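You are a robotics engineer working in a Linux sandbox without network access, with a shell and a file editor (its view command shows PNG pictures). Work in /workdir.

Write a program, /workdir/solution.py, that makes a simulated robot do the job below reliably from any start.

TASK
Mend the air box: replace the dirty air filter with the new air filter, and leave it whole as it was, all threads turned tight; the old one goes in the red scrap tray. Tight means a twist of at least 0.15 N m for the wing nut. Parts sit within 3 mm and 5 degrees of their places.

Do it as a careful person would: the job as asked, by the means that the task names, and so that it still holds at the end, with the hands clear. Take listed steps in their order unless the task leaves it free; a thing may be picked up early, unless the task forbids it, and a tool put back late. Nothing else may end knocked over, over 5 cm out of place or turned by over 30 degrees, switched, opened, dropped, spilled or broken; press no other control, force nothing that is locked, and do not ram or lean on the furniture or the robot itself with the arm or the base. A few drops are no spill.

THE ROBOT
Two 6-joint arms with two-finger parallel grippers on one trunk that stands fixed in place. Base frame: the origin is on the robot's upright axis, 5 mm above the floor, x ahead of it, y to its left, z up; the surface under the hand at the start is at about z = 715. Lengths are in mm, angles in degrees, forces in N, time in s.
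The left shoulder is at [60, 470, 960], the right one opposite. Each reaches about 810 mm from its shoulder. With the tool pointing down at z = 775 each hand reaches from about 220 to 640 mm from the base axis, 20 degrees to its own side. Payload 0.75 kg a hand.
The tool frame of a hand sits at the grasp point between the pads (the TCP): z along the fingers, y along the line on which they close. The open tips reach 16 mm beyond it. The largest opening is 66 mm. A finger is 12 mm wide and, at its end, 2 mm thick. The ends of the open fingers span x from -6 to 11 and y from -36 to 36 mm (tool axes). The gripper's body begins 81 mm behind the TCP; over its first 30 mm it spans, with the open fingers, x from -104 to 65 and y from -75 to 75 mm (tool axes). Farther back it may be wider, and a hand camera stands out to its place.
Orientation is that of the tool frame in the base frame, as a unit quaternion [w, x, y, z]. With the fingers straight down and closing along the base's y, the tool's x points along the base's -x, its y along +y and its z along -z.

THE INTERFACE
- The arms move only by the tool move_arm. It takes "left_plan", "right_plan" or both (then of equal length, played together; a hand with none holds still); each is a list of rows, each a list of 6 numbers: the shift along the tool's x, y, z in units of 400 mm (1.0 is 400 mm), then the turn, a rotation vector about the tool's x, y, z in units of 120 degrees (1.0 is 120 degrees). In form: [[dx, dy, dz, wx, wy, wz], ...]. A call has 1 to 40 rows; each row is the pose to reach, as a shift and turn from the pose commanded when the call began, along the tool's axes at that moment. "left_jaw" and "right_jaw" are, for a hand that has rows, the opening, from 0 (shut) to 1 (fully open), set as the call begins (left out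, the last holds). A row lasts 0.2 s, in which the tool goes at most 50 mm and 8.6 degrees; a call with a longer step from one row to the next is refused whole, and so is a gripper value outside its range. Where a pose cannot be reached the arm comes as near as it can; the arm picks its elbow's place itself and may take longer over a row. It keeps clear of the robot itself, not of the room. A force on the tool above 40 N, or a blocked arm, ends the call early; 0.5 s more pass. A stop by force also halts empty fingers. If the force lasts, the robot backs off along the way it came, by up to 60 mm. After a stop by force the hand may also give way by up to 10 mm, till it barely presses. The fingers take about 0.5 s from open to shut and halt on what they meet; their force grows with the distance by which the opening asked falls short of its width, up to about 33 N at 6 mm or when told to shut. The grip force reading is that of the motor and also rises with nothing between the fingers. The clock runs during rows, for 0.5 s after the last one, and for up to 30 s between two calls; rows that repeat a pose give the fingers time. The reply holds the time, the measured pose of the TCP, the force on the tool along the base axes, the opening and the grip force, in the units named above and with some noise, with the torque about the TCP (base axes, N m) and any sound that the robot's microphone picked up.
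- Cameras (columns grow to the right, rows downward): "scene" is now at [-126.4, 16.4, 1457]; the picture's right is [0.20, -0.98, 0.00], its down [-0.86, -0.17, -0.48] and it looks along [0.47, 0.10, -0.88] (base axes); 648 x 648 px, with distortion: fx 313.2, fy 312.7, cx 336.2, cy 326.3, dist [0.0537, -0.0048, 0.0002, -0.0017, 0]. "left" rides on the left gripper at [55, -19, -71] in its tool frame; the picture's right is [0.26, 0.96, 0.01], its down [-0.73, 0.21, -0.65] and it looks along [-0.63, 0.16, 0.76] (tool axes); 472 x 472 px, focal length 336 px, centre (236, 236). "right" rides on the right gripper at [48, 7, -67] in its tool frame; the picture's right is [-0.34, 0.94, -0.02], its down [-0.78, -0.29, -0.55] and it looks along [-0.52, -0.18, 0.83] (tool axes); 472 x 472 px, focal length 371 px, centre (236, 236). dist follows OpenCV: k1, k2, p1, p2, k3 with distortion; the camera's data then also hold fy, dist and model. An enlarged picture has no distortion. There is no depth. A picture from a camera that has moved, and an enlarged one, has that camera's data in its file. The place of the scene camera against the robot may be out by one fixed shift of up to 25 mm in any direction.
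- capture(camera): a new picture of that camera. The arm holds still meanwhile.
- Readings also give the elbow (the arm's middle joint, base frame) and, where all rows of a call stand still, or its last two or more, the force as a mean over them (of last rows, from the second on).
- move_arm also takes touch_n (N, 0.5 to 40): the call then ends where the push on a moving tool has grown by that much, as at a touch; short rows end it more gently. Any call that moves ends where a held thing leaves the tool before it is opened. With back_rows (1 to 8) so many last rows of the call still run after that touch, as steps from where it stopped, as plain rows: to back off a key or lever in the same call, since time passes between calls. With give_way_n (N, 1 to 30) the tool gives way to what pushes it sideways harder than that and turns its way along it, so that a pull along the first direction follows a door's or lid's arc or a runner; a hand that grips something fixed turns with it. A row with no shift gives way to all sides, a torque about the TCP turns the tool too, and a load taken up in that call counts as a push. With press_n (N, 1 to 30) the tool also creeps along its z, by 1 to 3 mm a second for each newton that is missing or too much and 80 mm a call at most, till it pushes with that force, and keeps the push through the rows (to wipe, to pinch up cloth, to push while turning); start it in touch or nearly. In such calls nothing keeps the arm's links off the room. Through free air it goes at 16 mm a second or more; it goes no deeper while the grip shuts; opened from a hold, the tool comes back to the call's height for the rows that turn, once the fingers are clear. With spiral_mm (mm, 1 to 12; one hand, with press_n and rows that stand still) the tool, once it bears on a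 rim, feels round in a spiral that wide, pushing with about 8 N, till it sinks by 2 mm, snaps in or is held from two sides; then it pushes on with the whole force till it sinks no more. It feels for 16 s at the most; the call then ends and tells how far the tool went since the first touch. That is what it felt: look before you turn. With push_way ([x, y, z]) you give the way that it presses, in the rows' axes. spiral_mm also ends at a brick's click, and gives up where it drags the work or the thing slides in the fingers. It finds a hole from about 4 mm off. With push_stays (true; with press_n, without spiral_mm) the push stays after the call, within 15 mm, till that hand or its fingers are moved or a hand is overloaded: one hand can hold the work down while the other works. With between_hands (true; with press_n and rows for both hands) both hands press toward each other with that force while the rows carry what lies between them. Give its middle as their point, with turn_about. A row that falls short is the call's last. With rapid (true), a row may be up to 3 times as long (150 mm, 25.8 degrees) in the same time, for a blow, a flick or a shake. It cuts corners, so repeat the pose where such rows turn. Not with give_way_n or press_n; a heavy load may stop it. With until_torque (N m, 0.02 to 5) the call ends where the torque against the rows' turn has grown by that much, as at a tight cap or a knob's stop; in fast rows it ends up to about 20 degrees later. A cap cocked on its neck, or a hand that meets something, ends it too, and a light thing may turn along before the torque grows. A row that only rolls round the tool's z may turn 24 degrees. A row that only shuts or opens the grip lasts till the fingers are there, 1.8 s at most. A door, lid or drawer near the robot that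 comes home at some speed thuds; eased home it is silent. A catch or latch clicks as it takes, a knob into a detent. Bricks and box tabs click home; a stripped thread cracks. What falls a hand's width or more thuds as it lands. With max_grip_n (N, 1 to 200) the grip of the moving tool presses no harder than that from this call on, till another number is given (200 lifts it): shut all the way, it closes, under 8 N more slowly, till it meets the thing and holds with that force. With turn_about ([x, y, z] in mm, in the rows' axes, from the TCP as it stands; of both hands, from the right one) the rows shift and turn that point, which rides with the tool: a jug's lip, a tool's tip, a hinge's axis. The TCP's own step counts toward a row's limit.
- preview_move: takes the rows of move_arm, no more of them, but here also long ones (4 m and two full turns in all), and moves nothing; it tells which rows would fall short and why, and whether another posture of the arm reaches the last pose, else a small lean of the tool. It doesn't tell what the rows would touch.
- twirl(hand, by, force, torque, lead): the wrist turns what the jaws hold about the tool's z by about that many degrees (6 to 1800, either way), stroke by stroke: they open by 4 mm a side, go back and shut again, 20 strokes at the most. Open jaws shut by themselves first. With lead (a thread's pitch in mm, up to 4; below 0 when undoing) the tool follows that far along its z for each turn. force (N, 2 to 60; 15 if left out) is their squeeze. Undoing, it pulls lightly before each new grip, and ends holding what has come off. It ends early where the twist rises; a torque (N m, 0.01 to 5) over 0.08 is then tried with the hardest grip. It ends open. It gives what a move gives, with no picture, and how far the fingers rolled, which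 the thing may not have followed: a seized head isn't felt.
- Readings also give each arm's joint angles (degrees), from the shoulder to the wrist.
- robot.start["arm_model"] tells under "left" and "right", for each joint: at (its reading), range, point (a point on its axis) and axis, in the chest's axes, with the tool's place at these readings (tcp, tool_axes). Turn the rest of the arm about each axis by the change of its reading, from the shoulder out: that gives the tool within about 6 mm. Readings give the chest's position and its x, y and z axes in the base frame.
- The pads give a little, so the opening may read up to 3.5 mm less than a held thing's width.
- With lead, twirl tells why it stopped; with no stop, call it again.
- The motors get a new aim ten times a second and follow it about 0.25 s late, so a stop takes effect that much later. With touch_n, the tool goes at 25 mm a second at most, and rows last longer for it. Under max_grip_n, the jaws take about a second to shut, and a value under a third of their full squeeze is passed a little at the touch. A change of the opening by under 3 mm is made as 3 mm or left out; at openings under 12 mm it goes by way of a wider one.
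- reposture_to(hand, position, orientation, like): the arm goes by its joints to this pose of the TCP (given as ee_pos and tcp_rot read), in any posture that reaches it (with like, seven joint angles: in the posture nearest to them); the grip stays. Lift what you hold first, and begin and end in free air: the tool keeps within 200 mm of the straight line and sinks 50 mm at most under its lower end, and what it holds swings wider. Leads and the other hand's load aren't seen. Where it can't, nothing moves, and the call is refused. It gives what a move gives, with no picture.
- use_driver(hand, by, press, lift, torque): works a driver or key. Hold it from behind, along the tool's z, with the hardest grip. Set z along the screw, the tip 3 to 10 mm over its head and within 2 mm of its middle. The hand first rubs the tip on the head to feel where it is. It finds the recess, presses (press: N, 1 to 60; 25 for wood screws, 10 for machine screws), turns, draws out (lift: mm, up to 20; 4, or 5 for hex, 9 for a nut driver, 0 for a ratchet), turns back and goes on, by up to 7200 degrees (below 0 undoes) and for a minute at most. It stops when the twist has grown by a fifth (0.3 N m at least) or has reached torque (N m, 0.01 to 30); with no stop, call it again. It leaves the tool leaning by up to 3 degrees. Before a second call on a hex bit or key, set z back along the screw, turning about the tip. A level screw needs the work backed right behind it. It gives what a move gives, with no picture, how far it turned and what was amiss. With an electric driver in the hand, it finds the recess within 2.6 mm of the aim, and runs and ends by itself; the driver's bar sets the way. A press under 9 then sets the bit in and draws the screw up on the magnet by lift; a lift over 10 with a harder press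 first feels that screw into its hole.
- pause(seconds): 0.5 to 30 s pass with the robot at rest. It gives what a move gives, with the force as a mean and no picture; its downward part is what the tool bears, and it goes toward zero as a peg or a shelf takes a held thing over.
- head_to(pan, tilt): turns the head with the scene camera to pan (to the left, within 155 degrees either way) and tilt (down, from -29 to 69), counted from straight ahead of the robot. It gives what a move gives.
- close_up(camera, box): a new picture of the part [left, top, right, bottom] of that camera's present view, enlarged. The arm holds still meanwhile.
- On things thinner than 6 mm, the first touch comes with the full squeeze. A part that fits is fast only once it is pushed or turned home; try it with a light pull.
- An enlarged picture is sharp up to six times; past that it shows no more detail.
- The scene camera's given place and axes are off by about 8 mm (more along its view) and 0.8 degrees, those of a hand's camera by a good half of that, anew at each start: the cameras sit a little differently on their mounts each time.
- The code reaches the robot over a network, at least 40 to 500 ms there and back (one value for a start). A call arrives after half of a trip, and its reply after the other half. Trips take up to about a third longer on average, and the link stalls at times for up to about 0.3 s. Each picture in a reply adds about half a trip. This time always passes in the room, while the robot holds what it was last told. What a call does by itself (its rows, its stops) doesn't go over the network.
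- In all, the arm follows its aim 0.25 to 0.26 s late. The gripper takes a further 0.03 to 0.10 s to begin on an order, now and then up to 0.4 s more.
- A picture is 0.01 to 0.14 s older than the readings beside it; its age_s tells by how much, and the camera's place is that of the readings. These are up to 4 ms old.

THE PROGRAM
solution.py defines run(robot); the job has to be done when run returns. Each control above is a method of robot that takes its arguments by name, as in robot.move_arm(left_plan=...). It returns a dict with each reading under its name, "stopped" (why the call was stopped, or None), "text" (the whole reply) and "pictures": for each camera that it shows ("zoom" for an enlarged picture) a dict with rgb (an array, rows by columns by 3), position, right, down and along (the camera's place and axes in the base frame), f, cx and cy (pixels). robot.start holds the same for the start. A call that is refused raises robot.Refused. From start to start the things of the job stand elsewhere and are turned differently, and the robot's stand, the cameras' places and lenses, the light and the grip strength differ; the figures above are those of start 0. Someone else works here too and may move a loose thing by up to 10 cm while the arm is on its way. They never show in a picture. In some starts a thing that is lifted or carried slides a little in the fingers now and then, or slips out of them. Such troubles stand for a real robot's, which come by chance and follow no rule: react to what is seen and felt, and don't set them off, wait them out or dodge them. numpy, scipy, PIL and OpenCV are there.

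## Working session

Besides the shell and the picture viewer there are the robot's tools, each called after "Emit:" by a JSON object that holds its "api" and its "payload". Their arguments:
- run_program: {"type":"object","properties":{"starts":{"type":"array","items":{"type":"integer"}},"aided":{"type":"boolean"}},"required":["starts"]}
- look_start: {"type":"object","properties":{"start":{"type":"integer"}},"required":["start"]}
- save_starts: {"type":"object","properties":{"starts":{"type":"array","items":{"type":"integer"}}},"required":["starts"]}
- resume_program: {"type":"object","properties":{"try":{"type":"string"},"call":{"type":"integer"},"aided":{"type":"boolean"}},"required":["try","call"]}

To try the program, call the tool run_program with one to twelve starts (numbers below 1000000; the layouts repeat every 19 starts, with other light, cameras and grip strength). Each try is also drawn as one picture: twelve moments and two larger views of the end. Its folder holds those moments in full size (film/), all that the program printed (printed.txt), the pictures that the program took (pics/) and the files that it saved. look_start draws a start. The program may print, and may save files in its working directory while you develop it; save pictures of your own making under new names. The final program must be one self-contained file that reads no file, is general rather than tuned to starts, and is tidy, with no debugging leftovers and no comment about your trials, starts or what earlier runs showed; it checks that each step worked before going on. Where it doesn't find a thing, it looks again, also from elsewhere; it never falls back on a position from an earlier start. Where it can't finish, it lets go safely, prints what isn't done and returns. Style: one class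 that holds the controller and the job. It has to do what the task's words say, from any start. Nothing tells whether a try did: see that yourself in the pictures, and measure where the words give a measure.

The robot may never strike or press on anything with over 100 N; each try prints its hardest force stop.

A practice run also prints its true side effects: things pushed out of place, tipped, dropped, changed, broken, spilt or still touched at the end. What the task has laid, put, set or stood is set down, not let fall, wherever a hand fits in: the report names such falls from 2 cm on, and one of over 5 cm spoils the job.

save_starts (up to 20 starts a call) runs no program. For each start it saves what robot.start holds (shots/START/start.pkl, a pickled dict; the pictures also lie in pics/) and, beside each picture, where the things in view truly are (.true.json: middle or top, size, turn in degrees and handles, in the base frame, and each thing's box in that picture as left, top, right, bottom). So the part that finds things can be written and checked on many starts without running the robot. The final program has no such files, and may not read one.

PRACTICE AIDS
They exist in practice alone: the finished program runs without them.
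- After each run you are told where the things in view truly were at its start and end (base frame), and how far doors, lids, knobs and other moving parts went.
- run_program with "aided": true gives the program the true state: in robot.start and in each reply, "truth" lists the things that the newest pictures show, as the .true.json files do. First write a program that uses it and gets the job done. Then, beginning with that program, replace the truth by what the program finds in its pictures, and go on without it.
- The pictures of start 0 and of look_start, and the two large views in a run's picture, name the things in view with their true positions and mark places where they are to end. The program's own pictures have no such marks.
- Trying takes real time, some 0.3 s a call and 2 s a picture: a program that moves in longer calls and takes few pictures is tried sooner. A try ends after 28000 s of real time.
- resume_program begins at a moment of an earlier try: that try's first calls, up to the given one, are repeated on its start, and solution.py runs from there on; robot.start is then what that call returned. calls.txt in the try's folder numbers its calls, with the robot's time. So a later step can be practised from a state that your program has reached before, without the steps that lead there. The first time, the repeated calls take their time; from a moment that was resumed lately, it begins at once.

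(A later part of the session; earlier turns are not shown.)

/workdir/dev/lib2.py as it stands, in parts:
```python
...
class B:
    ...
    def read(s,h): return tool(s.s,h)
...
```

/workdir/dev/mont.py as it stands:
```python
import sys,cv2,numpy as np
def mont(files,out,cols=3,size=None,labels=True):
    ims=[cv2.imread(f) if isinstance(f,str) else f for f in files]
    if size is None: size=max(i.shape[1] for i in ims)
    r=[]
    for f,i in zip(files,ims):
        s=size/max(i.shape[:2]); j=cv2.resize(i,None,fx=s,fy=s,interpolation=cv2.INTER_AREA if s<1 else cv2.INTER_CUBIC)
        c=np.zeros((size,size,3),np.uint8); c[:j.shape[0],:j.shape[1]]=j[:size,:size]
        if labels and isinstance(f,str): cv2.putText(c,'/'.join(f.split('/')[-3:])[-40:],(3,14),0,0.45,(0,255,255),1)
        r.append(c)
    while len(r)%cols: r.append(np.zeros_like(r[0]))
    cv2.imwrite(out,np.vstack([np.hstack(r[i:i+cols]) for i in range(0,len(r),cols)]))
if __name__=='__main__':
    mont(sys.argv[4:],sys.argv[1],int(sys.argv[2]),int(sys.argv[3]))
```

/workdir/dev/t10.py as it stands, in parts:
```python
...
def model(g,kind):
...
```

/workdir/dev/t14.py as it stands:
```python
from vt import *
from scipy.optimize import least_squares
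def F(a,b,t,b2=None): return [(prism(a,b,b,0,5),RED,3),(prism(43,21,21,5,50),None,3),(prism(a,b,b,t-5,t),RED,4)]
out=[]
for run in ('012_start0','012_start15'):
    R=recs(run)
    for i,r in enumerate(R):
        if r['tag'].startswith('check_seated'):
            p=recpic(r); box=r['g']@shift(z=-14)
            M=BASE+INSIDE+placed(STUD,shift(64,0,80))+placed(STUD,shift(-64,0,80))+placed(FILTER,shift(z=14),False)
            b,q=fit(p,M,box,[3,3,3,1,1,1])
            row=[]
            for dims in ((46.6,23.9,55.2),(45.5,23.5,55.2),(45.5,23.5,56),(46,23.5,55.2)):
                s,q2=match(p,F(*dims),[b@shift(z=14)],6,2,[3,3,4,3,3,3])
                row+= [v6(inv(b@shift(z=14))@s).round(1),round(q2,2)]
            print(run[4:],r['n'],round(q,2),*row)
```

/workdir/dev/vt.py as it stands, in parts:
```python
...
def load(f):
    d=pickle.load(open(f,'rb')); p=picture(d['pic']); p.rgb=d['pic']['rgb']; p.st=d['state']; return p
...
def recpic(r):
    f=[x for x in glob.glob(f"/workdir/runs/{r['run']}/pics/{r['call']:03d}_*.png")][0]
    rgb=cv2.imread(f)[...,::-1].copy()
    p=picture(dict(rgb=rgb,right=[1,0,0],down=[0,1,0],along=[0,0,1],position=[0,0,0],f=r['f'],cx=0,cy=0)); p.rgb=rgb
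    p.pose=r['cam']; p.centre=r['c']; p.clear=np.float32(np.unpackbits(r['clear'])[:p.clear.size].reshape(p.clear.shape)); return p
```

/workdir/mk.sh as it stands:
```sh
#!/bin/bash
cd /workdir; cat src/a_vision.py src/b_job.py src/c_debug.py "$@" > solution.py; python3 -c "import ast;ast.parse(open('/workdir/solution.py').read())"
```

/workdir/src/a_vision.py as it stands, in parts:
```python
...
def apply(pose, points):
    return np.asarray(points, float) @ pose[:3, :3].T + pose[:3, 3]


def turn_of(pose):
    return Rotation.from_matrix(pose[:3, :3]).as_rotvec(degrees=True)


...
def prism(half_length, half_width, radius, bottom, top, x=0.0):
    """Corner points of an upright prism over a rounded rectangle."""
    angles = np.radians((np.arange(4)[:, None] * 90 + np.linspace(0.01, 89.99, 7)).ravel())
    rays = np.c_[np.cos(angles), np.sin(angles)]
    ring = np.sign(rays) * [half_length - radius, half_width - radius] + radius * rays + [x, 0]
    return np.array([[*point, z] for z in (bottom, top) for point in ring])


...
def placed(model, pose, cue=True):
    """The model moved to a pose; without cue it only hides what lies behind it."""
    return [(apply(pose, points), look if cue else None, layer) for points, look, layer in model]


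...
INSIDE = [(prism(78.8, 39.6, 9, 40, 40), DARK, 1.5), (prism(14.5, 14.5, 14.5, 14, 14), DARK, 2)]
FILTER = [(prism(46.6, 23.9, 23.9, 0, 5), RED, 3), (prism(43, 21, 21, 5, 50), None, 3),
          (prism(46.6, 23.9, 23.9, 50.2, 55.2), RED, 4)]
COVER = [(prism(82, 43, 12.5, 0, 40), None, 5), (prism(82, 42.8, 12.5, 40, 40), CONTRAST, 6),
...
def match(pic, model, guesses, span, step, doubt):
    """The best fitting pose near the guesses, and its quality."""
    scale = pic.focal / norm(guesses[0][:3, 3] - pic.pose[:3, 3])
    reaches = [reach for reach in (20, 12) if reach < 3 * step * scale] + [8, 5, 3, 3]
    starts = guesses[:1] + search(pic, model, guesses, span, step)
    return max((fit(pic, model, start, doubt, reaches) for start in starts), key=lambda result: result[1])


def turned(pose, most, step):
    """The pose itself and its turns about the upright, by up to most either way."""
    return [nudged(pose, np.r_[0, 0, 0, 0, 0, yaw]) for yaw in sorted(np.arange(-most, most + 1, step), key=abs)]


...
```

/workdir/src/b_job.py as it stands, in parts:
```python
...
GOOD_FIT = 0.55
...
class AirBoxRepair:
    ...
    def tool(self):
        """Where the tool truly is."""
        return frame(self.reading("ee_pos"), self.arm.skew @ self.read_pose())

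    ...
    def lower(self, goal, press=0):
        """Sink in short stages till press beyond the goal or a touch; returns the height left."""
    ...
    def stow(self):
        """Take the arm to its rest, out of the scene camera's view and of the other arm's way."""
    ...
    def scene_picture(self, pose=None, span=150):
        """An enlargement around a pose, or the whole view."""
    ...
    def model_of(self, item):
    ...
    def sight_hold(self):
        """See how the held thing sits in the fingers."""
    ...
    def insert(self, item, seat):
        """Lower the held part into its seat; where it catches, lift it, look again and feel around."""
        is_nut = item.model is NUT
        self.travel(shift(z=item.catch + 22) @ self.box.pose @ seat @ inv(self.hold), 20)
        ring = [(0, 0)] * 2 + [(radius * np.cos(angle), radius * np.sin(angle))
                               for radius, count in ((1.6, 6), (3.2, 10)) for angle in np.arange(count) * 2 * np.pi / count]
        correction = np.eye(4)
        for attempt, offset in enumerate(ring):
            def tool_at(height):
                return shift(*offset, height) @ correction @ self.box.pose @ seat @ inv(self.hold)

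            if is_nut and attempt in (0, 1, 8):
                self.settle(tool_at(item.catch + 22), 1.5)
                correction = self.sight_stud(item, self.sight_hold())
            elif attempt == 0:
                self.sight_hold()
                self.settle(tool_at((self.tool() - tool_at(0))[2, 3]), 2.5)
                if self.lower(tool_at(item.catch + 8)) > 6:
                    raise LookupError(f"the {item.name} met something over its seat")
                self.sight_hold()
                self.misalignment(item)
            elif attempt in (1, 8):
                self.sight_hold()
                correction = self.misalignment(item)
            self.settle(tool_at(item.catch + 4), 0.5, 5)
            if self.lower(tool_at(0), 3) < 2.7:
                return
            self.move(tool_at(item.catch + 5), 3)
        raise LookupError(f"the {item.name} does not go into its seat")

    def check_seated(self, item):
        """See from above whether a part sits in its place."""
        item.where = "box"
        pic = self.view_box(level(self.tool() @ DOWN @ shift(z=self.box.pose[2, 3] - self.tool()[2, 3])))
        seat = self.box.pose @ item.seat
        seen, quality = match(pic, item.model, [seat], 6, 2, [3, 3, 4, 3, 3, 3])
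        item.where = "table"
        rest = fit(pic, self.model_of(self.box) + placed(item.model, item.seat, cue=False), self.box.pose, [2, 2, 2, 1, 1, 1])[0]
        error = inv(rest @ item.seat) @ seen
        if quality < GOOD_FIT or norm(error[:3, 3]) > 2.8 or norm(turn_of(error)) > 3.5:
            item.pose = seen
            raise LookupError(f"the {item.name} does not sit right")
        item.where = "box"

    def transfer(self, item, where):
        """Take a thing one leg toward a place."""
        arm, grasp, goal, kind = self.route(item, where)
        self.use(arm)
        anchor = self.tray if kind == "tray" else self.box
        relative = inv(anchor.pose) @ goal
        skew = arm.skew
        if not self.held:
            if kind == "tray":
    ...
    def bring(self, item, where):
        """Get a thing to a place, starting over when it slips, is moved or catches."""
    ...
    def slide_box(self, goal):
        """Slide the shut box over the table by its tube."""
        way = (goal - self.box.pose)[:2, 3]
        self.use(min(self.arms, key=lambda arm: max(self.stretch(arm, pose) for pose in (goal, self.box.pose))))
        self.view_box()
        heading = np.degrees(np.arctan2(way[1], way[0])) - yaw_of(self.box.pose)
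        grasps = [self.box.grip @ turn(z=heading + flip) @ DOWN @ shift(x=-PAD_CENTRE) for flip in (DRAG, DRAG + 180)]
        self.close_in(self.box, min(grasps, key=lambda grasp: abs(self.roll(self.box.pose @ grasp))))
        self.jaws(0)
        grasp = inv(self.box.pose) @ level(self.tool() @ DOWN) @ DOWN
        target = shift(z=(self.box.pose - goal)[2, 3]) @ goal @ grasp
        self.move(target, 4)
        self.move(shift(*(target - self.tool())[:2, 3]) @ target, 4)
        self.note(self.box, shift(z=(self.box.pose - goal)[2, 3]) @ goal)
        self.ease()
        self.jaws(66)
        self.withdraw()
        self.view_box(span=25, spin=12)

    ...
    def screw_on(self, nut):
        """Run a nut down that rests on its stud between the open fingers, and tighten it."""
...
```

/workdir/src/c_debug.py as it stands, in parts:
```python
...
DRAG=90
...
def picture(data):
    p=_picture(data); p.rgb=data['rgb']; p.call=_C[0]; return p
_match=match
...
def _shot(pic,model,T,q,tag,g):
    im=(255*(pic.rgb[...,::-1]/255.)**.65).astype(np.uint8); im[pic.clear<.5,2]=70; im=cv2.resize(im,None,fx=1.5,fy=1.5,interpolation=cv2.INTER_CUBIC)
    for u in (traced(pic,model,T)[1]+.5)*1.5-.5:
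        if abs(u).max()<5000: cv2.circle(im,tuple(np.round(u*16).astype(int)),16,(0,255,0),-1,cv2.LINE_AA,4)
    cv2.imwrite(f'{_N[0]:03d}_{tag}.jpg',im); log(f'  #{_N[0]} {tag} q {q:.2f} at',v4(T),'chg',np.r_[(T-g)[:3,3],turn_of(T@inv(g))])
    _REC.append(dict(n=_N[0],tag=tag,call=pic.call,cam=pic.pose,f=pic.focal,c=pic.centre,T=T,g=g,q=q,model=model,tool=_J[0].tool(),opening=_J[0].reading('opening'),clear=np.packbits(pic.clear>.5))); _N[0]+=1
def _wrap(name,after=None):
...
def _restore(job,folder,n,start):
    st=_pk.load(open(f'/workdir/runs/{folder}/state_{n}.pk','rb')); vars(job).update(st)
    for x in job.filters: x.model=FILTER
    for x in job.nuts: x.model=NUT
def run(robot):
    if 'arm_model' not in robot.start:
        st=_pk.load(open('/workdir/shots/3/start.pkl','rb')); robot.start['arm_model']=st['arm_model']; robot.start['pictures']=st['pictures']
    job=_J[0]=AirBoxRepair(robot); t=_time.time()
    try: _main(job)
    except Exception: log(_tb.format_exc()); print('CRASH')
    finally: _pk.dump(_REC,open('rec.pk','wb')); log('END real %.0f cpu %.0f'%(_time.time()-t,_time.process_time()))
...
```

```bash
cd /workdir && ls runs/012_start0/pics/*.png | awk -F/ '{printf "%s ",$4}'; echo; python3 -c "
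import pickle
print([r['call'] for r in pickle.load(open('runs/012_start0/rec.pk','rb'))])"; sed -n '1,30p' runs/012_start0/calls.txt | cut -c1-150
```

```text
000_left.png 000_right.png 000_scene.png 005_zoom.png 006_zoom.png 007_zoom.png 008_zoom.png 013_left.png 016_left.png 024_right.png 026_right.png 034_left.png 038_left.png 046_left.png 049_left.png 051_left.png 059_left.png 070_left.png 079_left.png 087_left.png 094_left.png 107_left.png 114_left.png 122_left.png 129_left.png 138_left.png 147_left.png 154_left.png 162_left.png 170_left.png 189_right.png 192_right.png 200_right.png 202_right.png 204_right.png 214_right.png 223_right.png 231_right.png 238_right.png 244_right.png 252_right.png 258_right.png 265_right.png 271_right.png 278_right.png 284_right.png 292_right.png 301_right.png 311_right.png 326_right.png 329_right.png 341_right.png 358_left.png 361_left.png 364_left.png 374_left.png 390_right.png 392_right.png 396_right.png 398_right.png 413_right.png 424_right.png 425_zoom.png 441_right.png 446_right.png 449_right.png 452_right.png 454_right.png 468_right.png 478_right.png 479_zoom.png 495_right.png 500_right.png 504_right.png 507_right.png 510_right.png 520_right.png 530_right.png 531_zoom.png 543_right.png 548_right.png 550_right.png 553_right.png 555_right.png 570_right.png 580_right.png 581_zoom.png 594_right.png 599_right.png 601_right.png 604_right.png 606_right.png 619_right.png 630_right.png 631_zoom.png 645_right.png 650_right.png 652_right.png 655_right.png 657_right.png 669_right.png 679_right.png 680_zoom.png 696_right.png 701_right.png 706_right.png 709_right.png 711_right.png 722_right.png 733_right.png 734_zoom.png 749_right.png 754_right.png 756_right.png 759_right.png 765_zoom.png 766_zoom.png 770_right.png 773_right.png 775_right.png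 777_right.png 786_right.png 796_right.png 797_zoom.png 814_right.png 819_right.png 821_right.png 824_right.png 826_right.png 839_right.png 850_right.png 851_zoom.png 867_right.png 
[5, 6, 7, 11, 13, 19, 21, 27, 27, 30, 30, 37, 39, 41, 48, 57, 64, 71, 77, 88, 94, 101, 107, 115, 123, 129, 136, 143, 159, 159, 162, 162, 169, 171, 173, 182, 190, 198, 204, 210, 217, 223, 229, 235, 241, 247, 255, 263, 272, 286, 289, 300, 316, 319, 321, 331, 331, 346, 348, 351, 353, 367, 378, 379, 379, 394, 394, 399, 402, 405, 407, 420, 430, 431, 431, 446, 446, 451, 455, 458, 460, 470, 480, 481, 481, 492, 492, 497, 499, 502, 504, 518, 528, 529, 529, 541, 541, 546, 548, 551, 553, 566, 576, 577, 577, 591, 591, 596, 598, 601, 603, 614, 624, 625, 625, 640, 640, 645, 650, 653, 655, 666, 676, 677, 677, 692, 692, 697, 699, 702, 702, 709, 712, 715, 717, 719, 728, 738, 739, 739, 755, 755, 760, 762, 765, 767, 780, 790, 791, 791, 807, 807]
1 2.0 s reposture_to
2 4.0 s reposture_to
3 5.2 s head_to
4 5.3 s close_up
5 6.9 s close_up
6 7.9 s close_up
7 8.7 s close_up
8 11.8 s move_arm
9 12.6 s move_arm
10 15.4 s move_arm
11 15.5 s capture
12 19.1 s move_arm
13 19.2 s capture
14 24.9 s move_arm
15 27.1 s reposture_to
16 29.9 s move_arm
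17 30.7 s move_arm
18 33.5 s move_arm
19 33.6 s capture
20 35.4 s move_arm
21 35.5 s capture
22 38.6 s move_arm
23 40.8 s reposture_to
24 43.6 s move_arm
25 48.6 s move_arm
26 49.4 s move_arm
27 49.5 s capture
28 53.7 s move_arm
29 54.9 s move_arm
30 55.0 s capture
```

```bash
cd /workdir && python3 - <<'E'
s=open('dev/vt.py').read()
s=s.replace("""    f=[x for x in glob.glob(f"/workdir/runs/{r['run']}/pics/{r['call']:03d}_*.png")][0]
""","""    cs=[int(l.split()[0]) for l in open(f"/workdir/runs/{r['run']}/calls.txt") if 'capture' in l or 'close_up' in l]
    fs=sorted([x for x in glob.glob(f"/workdir/runs/{r['run']}/pics/*.png") if '/000_' not in x],key=lambda x:int(x.split('/')[-1].split('_')[0]))
    f=fs[r['idx']] if 'idx' in r else fs[cs.index(r['call'])]
""")
open('dev/vt.py','w').write(s)
s=open('src/c_debug.py').read()
s=s.replace("p.call=_C[0]; return p","p.call=_C[0]; p.idx=_P[0]; _P[0]+=1; return p").replace("_REC=[]","_REC=[]; _P=[0]").replace("call=pic.call,","call=pic.call,idx=pic.idx,")
open('src/c_debug.py','w').write(s)
E
cd dev && python3 t14.py
```

```text
start0 66 0.96 [ 1.4  1.2 -3.7  0.7 -1.8 -0. ] 0.68 [-0.3  0.7 -1.1 -0.1 -1.6 -0. ] 0.66 [-0.2  0.5 -2.5 -0.3 -5.4 -0.2] 0.66 [ 0.2  0.7 -0.9 -0.1 -1.5 -0. ] 0.69
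start0 76 0.98 [ 1.8  0.  -4.2 -0.3 -1.2 -0.2] 0.67 [ 0.4  0.2 -1.3 -0.3 -1.3 -0.2] 0.65 [ 0.5  0.2 -2.  -0.3 -1.4 -0.2] 0.65 [ 0.9  0.2 -1.  -0.3 -1.3 -0.3] 0.69
start0 86 0.97 [ 1.1  0.5 -3.4  0.3 -1.3 -0.3] 0.66 [-0.4  0.7 -0.5  0.3 -1.4 -0.3] 0.66 [-0.3  0.7 -1.3  0.3 -1.5 -0.3] 0.66 [ 0.1  0.7 -0.4  0.3 -1.4 -0.3] 0.67
start0 96 0.96 [ 1.   0.5 -4.4 -0.2 -1.5 -0.4] 0.66 [-0.5  0.7 -1.5 -0.2 -1.6 -0.5] 0.67 [-0.4  0.7 -2.1 -0.2 -1.6 -0.5] 0.66 [ 0.   0.6 -1.4 -0.2 -1.5 -0.5] 0.67
start0 106 0.98 [-0.8  1.7 -3.9  1.4 -3.4 -0. ] 0.69 [-2.3  1.8 -0.9  1.4 -3.4 -0. ] 0.68 [-2.2  1.8 -1.7  1.4 -3.5 -0.1] 0.69 [-1.7  1.9 -0.9  1.5 -3.5 -0. ] 0.69
start0 116 0.96 [ 0.2  0.8 -4.7  0.7 -3.3 -1. ] 0.67 [-1.1  1.1 -1.7  0.7 -3.5 -1.1] 0.65 [-1.1  1.1 -2.5  0.7 -3.5 -1.1] 0.66 [ 1.3 -0.1 -1.4 -0.5 -0.9 -0.7] 0.66
start0 126 0.97 [ 2.4  0.1 -4.3 -0.4 -1.3 -0.4] 0.67 [-1.3  1.3 -1.6  0.7 -3.3 -0.7] 0.67 [-1.2  1.3 -2.5  0.7 -3.3 -0.7] 0.67 [-0.8  1.3 -1.7  0.7 -3.2 -0.7] 0.67
start0 141 0.93 [ 0.6  1.  -3.2  0.2 -1.4 -0.2] 0.68 [-0.7  1.3 -0.3  0.4 -1.6 -0.2] 0.67 [-0.7  1.3 -1.1  0.3 -1.7 -0.2] 0.66 [-0.3  1.2 -0.3  0.3 -1.5 -0.2] 0.67
start0 151 0.93 [ 0.9  1.6 -2.8  0.9 -1.7 -0.4] 0.68 [-0.6  1.6  0.1  0.7 -1.7 -0.4] 0.65 [-0.5  1.6 -0.5  0.7 -1.8 -0.4] 0.66 [-0.1  1.6  0.2  0.7 -1.7 -0.4] 0.67
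start15 69 0.96 [ 2.7 -0.  -2.2 -0.6 -0.4 -0.2] 0.71 [ 1.2 -0.1 -0.2 -0.7 -0.4 -0.5] 0.63 [ 1.3 -0.  -0.5 -0.7 -0.6 -0.4] 0.69 [ 1.7 -0.1  0.3 -0.8 -0.5 -0.3] 0.71
start15 82 0.96 [ 2.9 -1.7 -2.4 -1.2 -0.6 -0.7] 0.65 [ 1.  -1.2  0.4 -1.  -0.4 -0.7] 0.65 [ 1.1 -1.2  0.1 -1.  -0.6 -0.6] 0.68 [ 1.5 -0.7  0.6 -0.5 -0.5 -0.7] 0.68
start15 92 0.96 [ 2.7 -0.2 -2.6 -0.4 -0.6 -0.8] 0.67 [ 1.5  0.7  0.8  0.4 -1.  -0.7] 0.67 [ 1.5  0.4 -0.2  0.1 -1.1 -0.7] 0.67 [ 1.6 -0.2  0.4 -0.5 -0.7 -0.8] 0.68
start15 102 0.96 [ 2.5 -0.5 -3.  -1.4 -0.5 -0.3] 0.69 [ 1.2  0.6 -0.1 -0.5 -1.  -0.3] 0.64 [ 1.3  0.5 -0.6 -0.6 -1.  -0.2] 0.69 [ 1.6  0.   0.3 -1.1 -0.9 -0.2] 0.69
start15 112 0.96 [ 3.2 -0.3 -2.5 -0.5 -0.8 -0.6] 0.66 [ 1.6  0.2  0.8 -0.2 -0.9 -0.5] 0.69 [ 1.7 -0.1 -0.  -0.5 -1.  -0.6] 0.71 [ 1.7 -0.9  0.5 -1.4 -0.5 -0.6] 0.68
start15 122 0.96 [ 2.3 -0.6 -3.  -1.4 -0.3 -0.7] 0.69 [ 1.1  0.4  0.7 -0.7 -0.9 -0.7] 0.73 [ 1.2  0.3 -0.2 -0.8 -1.  -0.7] 0.71 [ 1.6  0.3  0.4 -0.8 -0.8 -0.7] 0.7
start15 132 0.96 [ 3.4  0.3 -2.4  0.2 -0.5 -0.5] 0.66 [ 1.6 -0.2  0.3 -0.4 -0.6 -0.7] 0.66 [ 1.7 -0.3 -0.3 -0.5 -0.6 -0.6] 0.69 [ 2.3  0.3  0.3  0.1 -0.7 -0.6] 0.66
start15 146 0.96 [ 2.2 -0.7 -2.7 -1.3 -0.2 -0.4] 0.74 [ 1.2  0.5  0.5 -0.1 -0.9 -0.4] 0.67 [ 1.5  0.5 -0.4 -0.1 -1.1 -0.4] 0.67 [ 1.3 -0.2  0.8 -0.9 -0.5 -0.3] 0.71
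start15 156 0.96 [ 3.  -0.6 -2.3 -0.2 -0.8 -0.7] 0.68 [ 1.4 -0.4  1.  -0.3 -0.9 -0.7] 0.68 [ 1.5 -0.6 -0.1 -0.4 -1.  -0.8] 0.69 [ 1.9 -0.4  0.6 -0.3 -0.8 -0.7] 0.72
```

```bash
cd /workdir && tail -n 2 runs/012_start0/log.txt runs/012_start15/log.txt; ls runs/012_start*/state*; python3 - <<'E'
s=open('src/a_vision.py').read()
s=s.replace("prism(46.6, 23.9, 23.9, 0, 5)","prism(45.8, 23.5, 23.5, 0, 5)").replace("prism(46.6, 23.9, 23.9, 50.2, 55.2)","prism(45.8, 23.5, 23.5, 50.2, 55.2)")
open('src/a_vision.py','w').write(s)
s=open('src/b_job.py').read()
a=s.index("    def check_seated"); b=s.index("    def transfer")
s=s[:a]+'''    def check_seated(self, item):
        """See from the side whether a part sits in its place."""
        self.stow()
        pic = self.scene_picture(self.box.pose)
        shown = self.model_of(self.box) + placed(item.model, item.seat, cue=False)
        box, box_quality = match(pic, shown, turned(self.box.pose, 6, 3), 25, 2.5, [8, 8, 0.05, 0.02, 0.02, 5])
        seen, quality = match(pic, item.model, [box @ item.seat], 8, 1.5, [4, 4, 0.1, 4, 4, 4])
        error = inv(box @ item.seat) @ seen
        if min(quality, box_quality) < GOOD_FIT or norm(error[:3, 3]) > 4.5 or norm(turn_of(error)) > 3.5:
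            raise LookupError(f"the {item.name} does not sit right")
        item.where = "box"

'''+s[b:]
s=s.replace('''            if self.lower(tool_at(0), 3) < 2.7:
                return
''','''            if self.lower(tool_at(0), 3) < 2.7:
                self.sight_hold()
                if apply(inv(self.box.pose @ seat) @ self.tool() @ self.hold, item.model[0][0][:28])[:, 2].max() < 4:
                    return
''')
s=s.replace("(DRAG, DRAG + 180)","(90, 270)")
open('src/b_job.py','w').write(s)
E
cat > dev/r1.py <<'E'
def _main(job):
    _restore(job,'012_start0',340,0); _C[0]=340
    job.bring(job.new,'box'); job.bring(job.cover,'box')
    for nut in job.nuts:
        job.bring(nut,'box'); job.screw_on(nut)
    job.stow()
E
./mk.sh dev/r1.py
```

```text
==> runs/012_start0/log.txt <==

[810] END real 905 cpu 37

==> runs/012_start15/log.txt <==

[825] END real 1124 cpu 38
runs/012_start0/state_153.pk
runs/012_start0/state_21.pk
runs/012_start0/state_282.pk
runs/012_start0/state_310.pk
runs/012_start0/state_340.pk
runs/012_start15/state_178.pk
runs/012_start15/state_21.pk
runs/012_start15/state_302.pk
runs/012_start15/state_330.pk
runs/012_start15/state_366.pk
runs/012_start15/state_46.pk
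```

Emit:
{"api": "resume_program", "payload": {"try": "012_start0", "call": 340}}

```text
start 0: the program ran to its end; ended at 729 s after 144 calls; force stops 0; side effects: ab filter is still touched; picture: runs/013_start0/film.png
truly, at the start (base frame, mm): black air box middle [345.0, -10.0, 760.0], turned -141.0 degrees; new air filter middle [418.0, -227.0, 743.0], turned -90.0 degrees; grey air box cover middle [345.0, -10.0, 788.0], turned -141.0 degrees; wing nut middle [395.0, 31.0, 803.0], turned -141.0 degrees; wing nut middle [295.0, -50.0, 803.0], turned -141.0 degrees; scrap top [348.0, 317.0, 719.0], turned -90.0 degrees; red scrap tray middle [348.0, 317.0, 732.0], turned -90.0 degrees; valve spring middle [544.0, -195.0, 734.0], turned -125.0 degrees; small rag middle [750.0, -111.0, 893.0], its own corners [[689.0, -80.0, 885.0], [710.0, -154.0, 872.0], [810.0, -141.0, 904.0], [792.0, -62.0, 896.0]], 79% lying open; T-handle scraper middle [823.0, 211.0, 909.0], turned -171.0 degrees
truly, at the end (base frame, mm): black air box middle [345.0, -11.0, 760.0], turned -141.0 degrees; new air filter middle [347.0, -10.0, 769.0], turned -141.0 degrees; grey air box cover middle [483.0, -114.0, 748.0], turned -180.0 degrees; wing nut middle [360.0, 156.0, 723.0], turned 16.0 degrees; wing nut middle [311.0, -194.0, 723.0], turned -103.0 degrees; dirty air filter middle [352.0, 322.0, 747.0], turned -89.0 degrees; scrap top [348.0, 317.0, 719.0], turned -90.0 degrees; red scrap tray middle [348.0, 317.0, 732.0], turned -90.0 degrees; air box leaflet middle [562.0, 450.0, 848.0], turned -88.0 degrees; small rag middle [750.0, -111.0, 893.0], its own corners [[689.0, -80.0, 885.0], [710.0, -154.0, 872.0], [810.0, -141.0, 904.0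], [792.0, -62.0, 896.0]], 79% lying open; narrow oily rag middle [769.0, -11.0, 896.0], its own corners [[693.0, -22.0, 882.0], [764.0, -88.0, 890.0], [839.0, -4.0, 916.0], [766.0, 62.0, 910.0]], 76% lying open
Starting over: 'scene'.
Starting over: 'scene'.
Starting over: 'scene'.
Starting over: 'scene'.
Starting over: 'scene'.
Starting over: 'scene'.
Starting over: 'scene'.
Starting over: 'scene'.
Starting over: the new filter met something over its seat.
Starting over: 'scene'.
CRASH
```

```bash
cd /workdir && sed -i 's/LookupError/InterruptedError/g' src/b_job.py && python3 - <<'E'
s=open('src/c_debug.py').read()
s=s.replace("""    if 'arm_model' not in robot.start:
        st=_pk.load(open('/workdir/shots/3/start.pkl','rb')); robot.start['arm_model']=st['arm_model']; robot.start['pictures']=st['pictures']""","""    if 'arm_model' not in robot.start or 'scene' not in robot.start.get('pictures',{}):
        st=_pk.load(open('/workdir/shots/3/start.pkl','rb')); robot.start.setdefault('arm_model',st['arm_model']); robot.start['pictures']=st['pictures']""")
open('src/c_debug.py','w').write(s)
E
./mk.sh dev/r1.py
```

```text
(no output)
```

Emit:
{"api": "resume_program", "payload": {"try": "012_start0", "call": 340}}

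```text
start 0: the program ran to its end; ended at 1503 s after 892 calls; force stops 0; side effects: ab nut is still touched; picture: runs/014_start0/film.png
truly, at the start (base frame, mm): black air box middle [345.0, -10.0, 760.0], turned -141.0 degrees; new air filter middle [418.0, -227.0, 743.0], turned -90.0 degrees; grey air box cover middle [345.0, -10.0, 788.0], turned -141.0 degrees; wing nut middle [395.0, 31.0, 803.0], turned -141.0 degrees; wing nut middle [295.0, -50.0, 803.0], turned -141.0 degrees; scrap top [348.0, 317.0, 719.0], turned -90.0 degrees; red scrap tray middle [348.0, 317.0, 732.0], turned -90.0 degrees; valve spring middle [544.0, -195.0, 734.0], turned -125.0 degrees; small rag middle [750.0, -111.0, 893.0], its own corners [[689.0, -80.0, 885.0], [710.0, -154.0, 872.0], [810.0, -141.0, 904.0], [792.0, -62.0, 896.0]], 79% lying open; T-handle scraper middle [823.0, 211.0, 909.0], turned -171.0 degrees
truly, at the end (base frame, mm): black air box middle [318.0, -4.0, 760.0], turned -129.0 degrees; grey air box cover middle [318.0, -3.0, 788.0], turned -129.0 degrees; wing nut middle [358.0, 46.0, 803.0], turned 17.0 degrees; wing nut middle [311.0, -194.0, 723.0], turned -103.0 degrees; dirty air filter middle [352.0, 322.0, 747.0], turned -89.0 degrees; scrap top [348.0, 317.0, 719.0], turned -90.0 degrees; red scrap tray middle [348.0, 317.0, 732.0], turned -90.0 degrees; valve spring middle [544.0, -195.0, 734.0], turned -125.0 degrees; yellow cloth middle [309.0, -535.0, 732.0], its own corners [[251.0, -475.0, 716.0], [290.0, -565.0, 716.0], [400.0, -616.0, 716.0], [420.0, -505.0, 725.0]], 24% lying open; narrow oily rag middle [769.0, -11.0, 896.0], its own corners [[693.0, -22.0, 882.0], [764.0, -88.0, 890.0], [839.0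, -4.0, 916.0], [766.0, 62.0, 910.0]], 76% lying open; small rag middle [750.0, -111.0, 893.0], its own corners [[689.0, -80.0, 885.0], [710.0, -154.0, 872.0], [810.0, -141.0, 904.0], [792.0, -62.0, 896.0]], 79% lying open; blue tray middle [535.0, -572.0, 729.0], turned -90.0 degrees; T-handle scraper middle [823.0, 211.0, 909.0], turned -171.0 degrees; air box leaflet middle [562.0, 450.0, 848.0], turned -88.0 degrees
CRASH
```

```bash
cd /workdir && cut -c1-170 runs/014_start0/log.txt | sed -n '12,175p'
```

```text
[364]   sight_hold [ 3.6 -0.   0.2] tilt [1.4 0.8]
[374]   #5 sight_hold_newfilter q 0.97 at [340.6  -2.4 742.   38.5   0.5] chg [ 0.1 -0.3  0.4 -0.5 -0.1  0.2]
[374]   sight_hold [ 3.5  0.1 -0.2] tilt [1.9 1. ]
[375]   #6 misalignment_newfilter q 0.73 at [337.9  -4.1 714.6  39.3   0. ] chg [-2.6  0.5  0.   0.   0.   0.8]
[375]   #7 misalignment_newfilter q 0.95 at [337.6  -2.5 742.   38.    0.5] chg [-0.5 -0.6  0.  -0.   0.  -1.2]
[375]   misalignment [ 0.8  0.1  0.  -0.  -0.   1.2]
[383]   settle poor [ 1.   0.1  0.8 -0.1  0.3  0. ]
[385]   lower 1.8 xy [ 0.9 -0.2] [-3.2, -4.6, 6.9]
[386]   #8 sight_hold_newfilter q 0.88 at [341.9  -4.6 730.2  39.    0.9] chg [ 0.5  0.1 -0.2 -0.5 -0.8  0.5]
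[386]   sight_hold [3.3 0.7 0.1] tilt [2.8 0.7]
[389] check_seated new filter right t 571.4
[393]   #9 check_seated_newfilter q 0.74 at [337.8  -4.6 714.5  38.9   0. ] chg [-2.6  0.  -0.  -0.   0.   0.4]
[393]   #10 check_seated_newfilter q 0.86 at [339.7  -4.2 728.5  39.2   0.5] chg [ 1.9  0.3 -0.   0.5 -0.1  0.3]
[393] bring cover box right t 577.4
[393] transfer cover box right t 577.4
[393]   route cover right lean 0 [340.5  -4.6 754.6  38.5   0. ] box
[396]   #11 sight_airbox q 0.83 at [338.4  -3.2 713.5  38.9   1.6] chg [-2.1  1.4 -1.1  0.8  1.4  0.4]
[398]   #12 sight_airbox q 0.83 at [343.1  -6.1 714.9  39.    0.6] chg [ 0.1 -0.1  1.  -0.6  0.   0.1]
[398] close_in cover right t 586.2
[400]   #13 sight_cover q 0.99 at [ 485.4 -109.5  715.8   -0.     2.3] chg [ 4.3  0.2  1.4 -0.1 -2.3 -0.1]
[403]   #14 sight_cover q 0.88 at [ 480.6 -109.6  715.     0.     0.2] chg [ 0.6 -0.3 -0.2  0.1 -0.1  0. ]
[410]   grip 29.2 32.7 at [ 5.  -0.8 -0.2]
[411] insert cover right t 605.5
[414]   #15 sight_hold_cover q 0.71 at [341.3  -5.9 820.9  38.7   0.4] chg [ 0.6 -0.3  0.  -0.3 -0.4 -0.3]
[414]   #16 sight_hold_cover q 0.71 at [341.3  -5.9 820.9  38.7   0.4] chg [-18.6 -15.9  -3.1 -15.4  18.3  -0.4]
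[414]   sight_hold [ 4.8 -0.1 -0.3] tilt [0.5 0. ]
[420]   #17 sight_hold_cover q 0.77 at [343.8  -4.9 775.1  39.1   0. ] chg [-0.1  0.4 -0.   0.   0.2 -0.1]
[420]   sight_hold [ 4.5  0.2 -0.3] tilt [0.4 0.1]
[421]   #18 misalignment_cover q 0.82 at [337.5  -3.4 714.8  38.9   0. ] chg [-5.6  1.3 -0.  -0.  -0.  -0.1]
[421]   #19 misalignment_cover q 0.75 at [341.4  -4.8 775.1  39.6   0. ] chg [ 3.2 -1.2 -0.   0.   0.   0.6]
[421]   misalignment [-1.7  3.   0.  -0.  -0.  -0.6]
[427]   lower 15.0 xy [0.6 0.8] [1.1, 2.0, 8.2]
[429]   #20 sight_hold_cover q 0.76 at [344.1  -3.8 773.5  39.1   0.8] chg [ 0.5  0.1  0.2  0.3 -0.5 -0.1]
[429]   sight_hold [ 4.8  0.  -0.4] tilt [ 0.5 -0.5]
[430]   #21 misalignment_cover q 0.66 at [337.5  -3.5 714.8  38.9   0. ] chg [-5.6  1.2 -0.  -0.   0.  -0.1]
[430]   #22 misalignment_cover q 0.76 at [341.3  -3.5 773.5  39.6   0.8] chg [ 2.7 -1.  -0.   0.   0.   0.6]
[430]   misalignment [-1.5  2.5  0.  -0.  -0.  -0.6]
[434]   lower 1.1 xy [0.9 0.5] [-4.0, -7.3, 6.8]
[435]   #23 sight_hold_cover q 0.71 at [341.8  -2.8 755.9  38.4   0.8] chg [ 0.3  0.2 -0.1  0.3 -0.4 -0. ]
[435]   #24 sight_hold_cover q 0.71 at [341.8  -2.8 755.9  38.4   0.8] chg [-18.8 -15.3  -3.4 -14.8  18.2   0.1]
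[435]   sight_hold [ 5.  -0.  -0.4] tilt [ 0.5 -1. ]
[438] check_seated cover right t 644.0
[441]   #25 check_seated_cover q 0.80 at [337.5  -3.5 714.8  38.9   0. ] chg [-5.5  1.2 -0.  -0.   0.  -0.1]
[441]   #26 check_seated_cover q 0.95 at [338.   -3.6 754.9  38.7   0.4] chg [ 0.5 -0.   0.  -0.2  0.3 -0.2]
[441] bring first wing nut box right t 648.5
[441] transfer first wing nut box right t 648.5
[441]   route first wing nut left lean 0 [ 392.8   35.6  800.8 -156.     0. ] box
[442] close_in first wing nut left t 652.0
[444]   #27 sight_firstwingnut q 0.96 at [ 363.3  162.3  713.  -165.3    1.4] chg [ 2.4  3.2  0.1  1.4 -0.1 -3.2]
[447]   #28 sight_firstwingnut q 0.95 at [ 362.7  159.8  714.2 -165.2    1.3] chg [-0.3 -0.1  0.8  1.1 -0.8  6.1]
[455]   grip 29.5 33.5 at [1.1 0.6 0.9]
[456] insert first wing nut left t 672.2
[459]   #29 sight_hold_firstwingnut q 0.95 at [ 393.    35.2  827.5 -156.2    1. ] chg [ 0.2 -0.5  0.  -0.3 -0.8 -0.1]
[459]   sight_hold [ 0.8 -0.2  0.9] tilt [-0.6 -0.7]
[459]   #30 sight_airbox q 0.92 at [350.9   0.3 711.   38.7   3. ] chg [ 7.8  5.  -3.9  2.6 -1.6 -0.3]
[459]   #31 stud q 0.00 at [396.4  33.7 799.9  38.7   0. ] chg [-0.7 -0.4 -0.   0.   0.  -0. ]
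[459]   sight_stud [-0.7 -0.4 -0. ] None
[465]   lower -0.2 xy [-0.1  0.1] [-1.2, -1.6, 6.0]
[466]   #32 sight_hold_firstwingnut q 0.95 at [ 397.2   33.1  800.2 -155.2    2.5] chg [ 0.9 -0.7  0.5  1.2 -2.   1. ]
[466]   sight_hold [-0.3 -0.6  0.4] tilt [-2.9 -0.4]
[468] screw_on first wing nut left t 690.0
[470]   #33 sight_firstwingnut q 0.95 at [ 396.8   33.2  800.  -156.8    0. ] chg [-0.4  0.1 -0.2  0.   0.  -1.6]
[478]   settle poor [ 1.4 -0.3  0.7  0.3  0.5 -0.2]
[479]   grip 29.5 32.9 at [-1.3  0.2 -0.7]
[481]   spin -153 q6 -169.2 o 29.5 T 0.03 F [12.6, -16.1, 10.7] [397.7  32.5 818.8]
[484]   #34 sight_firstwingnut q 0.97 at [397.1  32.8 799.7  50.6   0.1] chg [ 0.7 -0.3  0.7  0.1 -0.  -0.4]
[486]   grip 29.5 33.1 at [-0.5  0.1  0.4]
[488]   spin -180 q6 -168.6 o 29.5 T 0.03 F [2.7, -4.3, 10.6] [396.9  33.2 820.1]
[491]   #35 sight_firstwingnut q 0.95 at [ 397.    32.9  799.2 -129.2    0.1] chg [ 0.5 -0.5  0.   0.1 -0.1 -0.4]
[494]   grip 29.5 33.4 at [-0.1 -0.   0.5]
[496]   spin -180 q6 -168.4 o 29.5 T 0.08 F [6.5, -9.1, 1.2] [396.4  33.4 820.1]
[499]   #36 sight_firstwingnut q 0.97 at [397.   32.9 798.6  51.6   0.1] chg [ 0.6 -0.5 -0.5  0.1 -0.1  0.1]
[501]   grip 29.5 33.2 at [0.  0.  0.1]
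[503]   spin -180 q6 -167.7 o 29.5 T 0.1 F [9.0, -12.0, 1.9] [396.6  33.  818.6]
[506]   #37 sight_firstwingnut q 0.97 at [ 397.1   33.   797.8 -127.7    0.1] chg [ 0.5  0.  -0.2  0.1 -0.  -0.1]
[508]   grip 29.5 33.1 at [-0.6  0.1 -0.6]
[510]   spin -180 q6 -167.3 o 29.5 T 0.03 F [-0.8, 1.2, -6.7] [396.7  33.  817.3]
[513]   #38 sight_firstwingnut q 0.95 at [397.   33.  797.8  52.9   0.1] chg [ 0.9 -0.2  0.4  0.1 -0.1  0.3]
[515]   grip 29.5 33.0 at [-0.1 -0.  -0.7]
[517]   spin -180 q6 -166.1 o 29.5 T 0.04 F [0.0, 0.9, -4.6] [396.3  33.5 817.3]
[520]   #39 sight_firstwingnut q 0.97 at [ 396.8   33.6  797.4 -126.2    0.1] chg [ 0.7 -0.1 -0.1  0.1 -0.1 -0.2]
[522]   grip 29.5 32.9 at [ 0.2  0.3 -0.8]
[524]   spin -180 q6 -164.9 o 29.5 T 0.04 F [9.9, -13.0, 3.1] [396.4  33.5 816.8]
[527]   #40 sight_firstwingnut q 0.97 at [397.1  33.1 796.5  54.3   0.1] chg [ 0.7  0.1 -0.7  0.  -0.1 -0.2]
[528]   grip 29.5 33.4 at [-0.9 -0.1  0.3]
[530]   spin -180 q6 -165.4 o 29.5 T 0.02 F [-0.3, -0.8, -0.4] [396.5  33.8 817.2]
[533]   #41 sight_firstwingnut q 0.97 at [ 396.8   33.7  796.1 -125.4    0.1] chg [ 0.9 -0.6 -0.2  0.  -0.1 -0. ]
[534]   grip 29.5 33.2 at [0.2 0.  1.1]
[536]   spin -180 q6 -164.9 o 29.5 T 0.06 F [-0.1, 0.9, -0.7] [396.2  34.  817.4]
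[539]   #42 sight_firstwingnut q 0.95 at [397.3  33.4 795.4  55.    0.1] chg [ 0.7 -0.3 -0.4  0.1 -0.  -0. ]
[540]   grip 29.5 32.8 at [-0.2  0.1  1.3]
[542]   spin -90 q6 -74.3 o 29.5 T 0.03 F [6.9, -9.3, 1.3] [396.6  33.4 817.1]
[543]   spin -90 q6 -164.5 o 29.5 T 0.07 F [-2.7, 1.9, -0.7] [396.5  33.7 817. ]
[546]   #43 sight_firstwingnut q 0.97 at [ 397.2   33.5  795.1 -124.1    0.1] chg [ 0.8 -0.1 -0.1  0.  -0.1  0.5]
[548]   grip 29.5 32.9 at [-0.1  0.1 -0.4]
[550]   spin -90 q6 -73.4 o 29.5 T 0.05 F [-3.4, 5.2, -3.4] [396.8  33.8 815.3]
[551]   spin -90 q6 -163.4 o 29.5 T 0.1 F [-2.3, 3.3, -1.6] [396.9  33.8 815.3]
[554]   #44 sight_firstwingnut q 0.97 at [397.2  33.7 794.6  56.7   0.1] chg [ 0.6 -0.  -0.6  0.1 -0.1  0.2]
[556]   grip 29.5 33.0 at [-0.3 -0.1  1. ]
[558]   spin -90 q6 -72.9 o 29.5 T 0.05 F [-5.7, 7.3, -0.6] [396.8  34.  816.1]
[559]   spin -90 q6 -163.2 o 29.5 T 0.05 F [-6.4, 8.4, -1.5] [396.7  34.1 816.1]
[562]   #45 sight_firstwingnut q 0.97 at [ 396.7   34.   794.3 -122.8    0.1] chg [ 0.4 -0.3 -0.4  0.1 -0.1  0.3]
[564]   grip 29.5 33.0 at [ 0.2  0.  -0.5]
[566]   TEXT stopped in row 18 (left hand): the torque grew by the amount asked; the commanded pose is now the measured one ['stopped in row 18 (left hand): the torque gr
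[566]   spin -90 q6 -32.1 o 29.5 T -0.14 F [7.4, -9.2, 1.3] [396.7  33.6 814.2]
[567] tighten first wing nut left t 862.5
[570]   #46 sight_firstwingnut q 0.93 at [ 396.4   34.6  793.  -171.9    0.2] chg [-0.3  0.7 -1.2  0.2  0.   0.8]
[578]   grip 29.5 33.3 at [ 4.5  0.2 -0.4]
[579]   spin -2 q6 147.4 o 29.5 T 0.2 F [-2.4, 2.1, 1.9] [396.   39.  813.1]
[580]   spin -2 q6 145.8 o 29.5 T 0.17 F [0.9, -1.8, 2.4] [396.1  39.1 813.1]
[581]   spin -2 q6 144.6 o 29.5 T 0.23 F [3.4, -5.3, 2.5] [396.2  39.2 813.1]
[582]   spin -2 q6 142.8 o 29.5 T 0.22 F [-10.3, 12.2, 1.1] [396.4  39.1 813.1]
[583]   spin -2 q6 141.4 o 29.5 T 0.2 F [-2.1, 1.3, 3.0] [396.4  39.5 813.2]
[584]   spin -2 q6 140.1 o 29.5 T 0.27 F [3.0, -4.8, 3.5] [396.5  39.6 813.2]
[585]   spin -2 q6 138.8 o 29.5 T 0.31 F [3.1, -5.8, 2.1] [396.6  39.7 813.2]
[586]   spin -2 q6 137.1 o 29.5 T 0.27 F [-1.2, 0.3, 3.2] [396.8  39.8 813.2]
[587]   spin -2 q6 135.8 o 29.5 T 0.28 F [-4.6, 4.5, 2.2] [397.1  40.  813.2]
[588]   spin -2 q6 134.1 o 29.5 T 0.23 F [4.0, -4.7, 2.7] [397.2  40.2 813.2]
[589]   spin -2 q6 133.1 o 29.2 T 0.27 F [1.6, -1.6, 3.7] [397.4  40.3 813.2]
[590]   spin -2 q6 130.9 o 29.2 T 0.23 F [0.9, -1.3, 4.1] [397.6  40.5 813.2]
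[591]   spin -2 q6 129.4 o 29.2 T 0.2 F [8.0, -9.1, 6.3] [397.7  40.4 813.1]
[592]   spin -2 q6 127.9 o 29.2 T 0.23 F [-11.2, 13.3, 0.9] [397.9  40.6 813.2]
[593]   spin -2 q6 126.3 o 29.2 T 0.22 F [6.7, -8.1, 5.5] [398.1  40.6 813. ]
[594]   spin -2 q6 123.8 o 28.6 T 0.02 F [-1.4, 2.5, 2.8] [398.7  40.7 812.9]
[595]   spin -2 q6 122.5 o 19.8 T 0.05 F [6.8, -4.4, 3.0] [402.4  42.9 812.9]
[598]   #47 sight_firstwingnut q 0.94 at [ 395.1   35.2  792.9 -175.4    0.1] chg [-1.2  0.7 -0.   0.1  0.  -3.5]
[600]   grip 29.5 32.8 at [0.1 0.6 0.8]
[602]   TEXT stopped in row 3 (left hand): the torque grew by the amount asked; the commanded pose is now the measured one ['stopped in row 3 (left hand): the torque grew
[602]   spin -90 q6 142.8 o 29.5 T -0.16 F [-5.3, 6.4, 0.9] [395.7  35.3 814.2]
[603] tighten first wing nut left t 897.9
[606]   #48 sight_firstwingnut q 0.97 at [ 395.5   35.2  793.5 -178.     0.2] chg [ 0.4  0.   0.5  0.2  0.1 -0.4]
[610]   grip 29.5 33.1 at [ 4.3  0.1 -0.9]
[611]   spin -2 q6 141.0 o 29.5 T 0.25 F [-9.9, 11.8, 2.6] [395.6  39.5 813. ]
[612]   spin -2 q6 139.4 o 29.5 T 0.23 F [-4.2, 5.0, 2.3] [395.7  39.5 813. ]
[613]   spin -2 q6 138.2 o 29.5 T 0.19 F [0.0, -0.4, 5.1] [395.9  39.3 812.8]
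[614]   spin -2 q6 136.7 o 29.5 T 0.29 F [-12.8, 16.8, 0.1] [395.9  39.6 812.9]
[615]   spin -2 q6 135.1 o 29.5 T 0.21 F [-3.8, 5.5, 1.8] [396.1  39.6 812.9]
[616]   spin -2 q6 133.6 o 29.2 T 0.28 F [5.0, -6.1, 4.3] [396.2  39.3 812.9]
[617]   spin -2 q6 132.4 o 29.2 T 0.3 F [-9.6, 13.6, 3.1] [396.3  39.3 812.9]
[618]   spin -2 q6 130.7 o 29.2 T 0.27 F [-6.7, 8.5, 0.1] [396.5  39.9 812.9]
[619]   spin -2 q6 129.0 o 29.2 T 0.19 F [-5.0, 5.3, 0.9] [396.7  40.1 812.9]
[620]   spin -2 q6 127.5 o 29.2 T 0.23 F [-5.7, 6.6, 1.6] [396.9  40.2 812.9]
[621]   spin -2 q6 125.9 o 29.1 T 0.17 F [-4.7, 6.4, 1.4] [397.   40.1 812.8]
[622]   spin -2 q6 124.1 o 29.0 T 0.14 F [1.3, 0.1, 0.3] [397.2  40.2 812.8]
[623]   spin -2 q6 122.6 o 28.9 T 0.09 F [1.2, -0.4, 3.4] [397.3  40.  812.8]
[624]   spin -2 q6 121.1 o 28.9 T 0.13 F [-3.6, 5.3, 0.7] [397.4  39.9 812.8]
[625]   spin -2 q6 119.1 o 19.2 T -0.04 F [-8.2, 15.7, 0.8] [400.5  42.4 813. ]
[628]   #49 sight_firstwingnut q 0.96 at [ 394.    35.8  793.2 -169.8    0.2] chg [-1.6  0.5 -0.3  0.2  0.   8.2]
[630]   grip 29.5 33.5 at [ 0.3 -0.1 -0.3]
[632]   TEXT stopped in row 3 (left hand): the torque grew by the amount asked; the commanded pose is now the measured one ['stopped in row 3 (left hand): the torque grew
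[632]   spin -90 q6 146.3 o 29.5 T -0.14 F [-4.5, 5.8, -2.3] [393.8  36.  813.4]
[633] tighten first wing nut left t 924.5
[636]   #50 sight_firstwingnut q 0.97 at [ 393.7   36.   793.3 -174.2    0.2] chg [-0.3  0.2  0.1  0.2  0.   0.2]
[640]   grip 29.5 32.9 at [ 4.8 -0.  -0.8]
[641]   spin -2 q6 145.3 o 29.5 T 0.18 F [-10.1, 14.9, 3.0] [393.3  40.7 813. ]
[642]   spin -2 q6 143.7 o 29.5 T 0.2 F [0.8, -0.9, 3.8] [393.4  40.8 813. ]
[643]   spin -2 q6 142.1 o 29.5 T 0.24 F [-7.7, 12.6, 1.4] [393.5  40.8 813. ]
[644]   spin -2 q6 141.0 o 29.5 T 0.28 F [-4.7, 8.0, 2.0] [393.6  40.8 813. ]
[645]   spin -2 q6 139.5 o 29.5 T 0.26 F [-4.6, 6.7, 2.0] [393.7  40.8 813. ]
[646]   spin -2 q6 138.1 o 29.5 T 0.28 F [-4.1, 6.1, 3.0] [393.9  40.7 813. ]
[647]   spin -2 q6 136.6 o 29.5 T 0.28 F [-4.0, 6.0, 3.0] [394.   40.4 813. ]
[648]   spin -2 q6 135.2 o 29.5 T 0.28 F [-4.3, 7.6, 2.5] [394.1  40.4 813. ]
[649]   spin -2 q6 133.5 o 29.4 T 0.26 F [-4.0, 7.3, 2.6] [394.2  40.3 813. ]
[650]   spin -2 q6 132.1 o 29.2 T 0.31 F [-4.1, 6.8, 2.3] [394.3  40.3 813. ]
```

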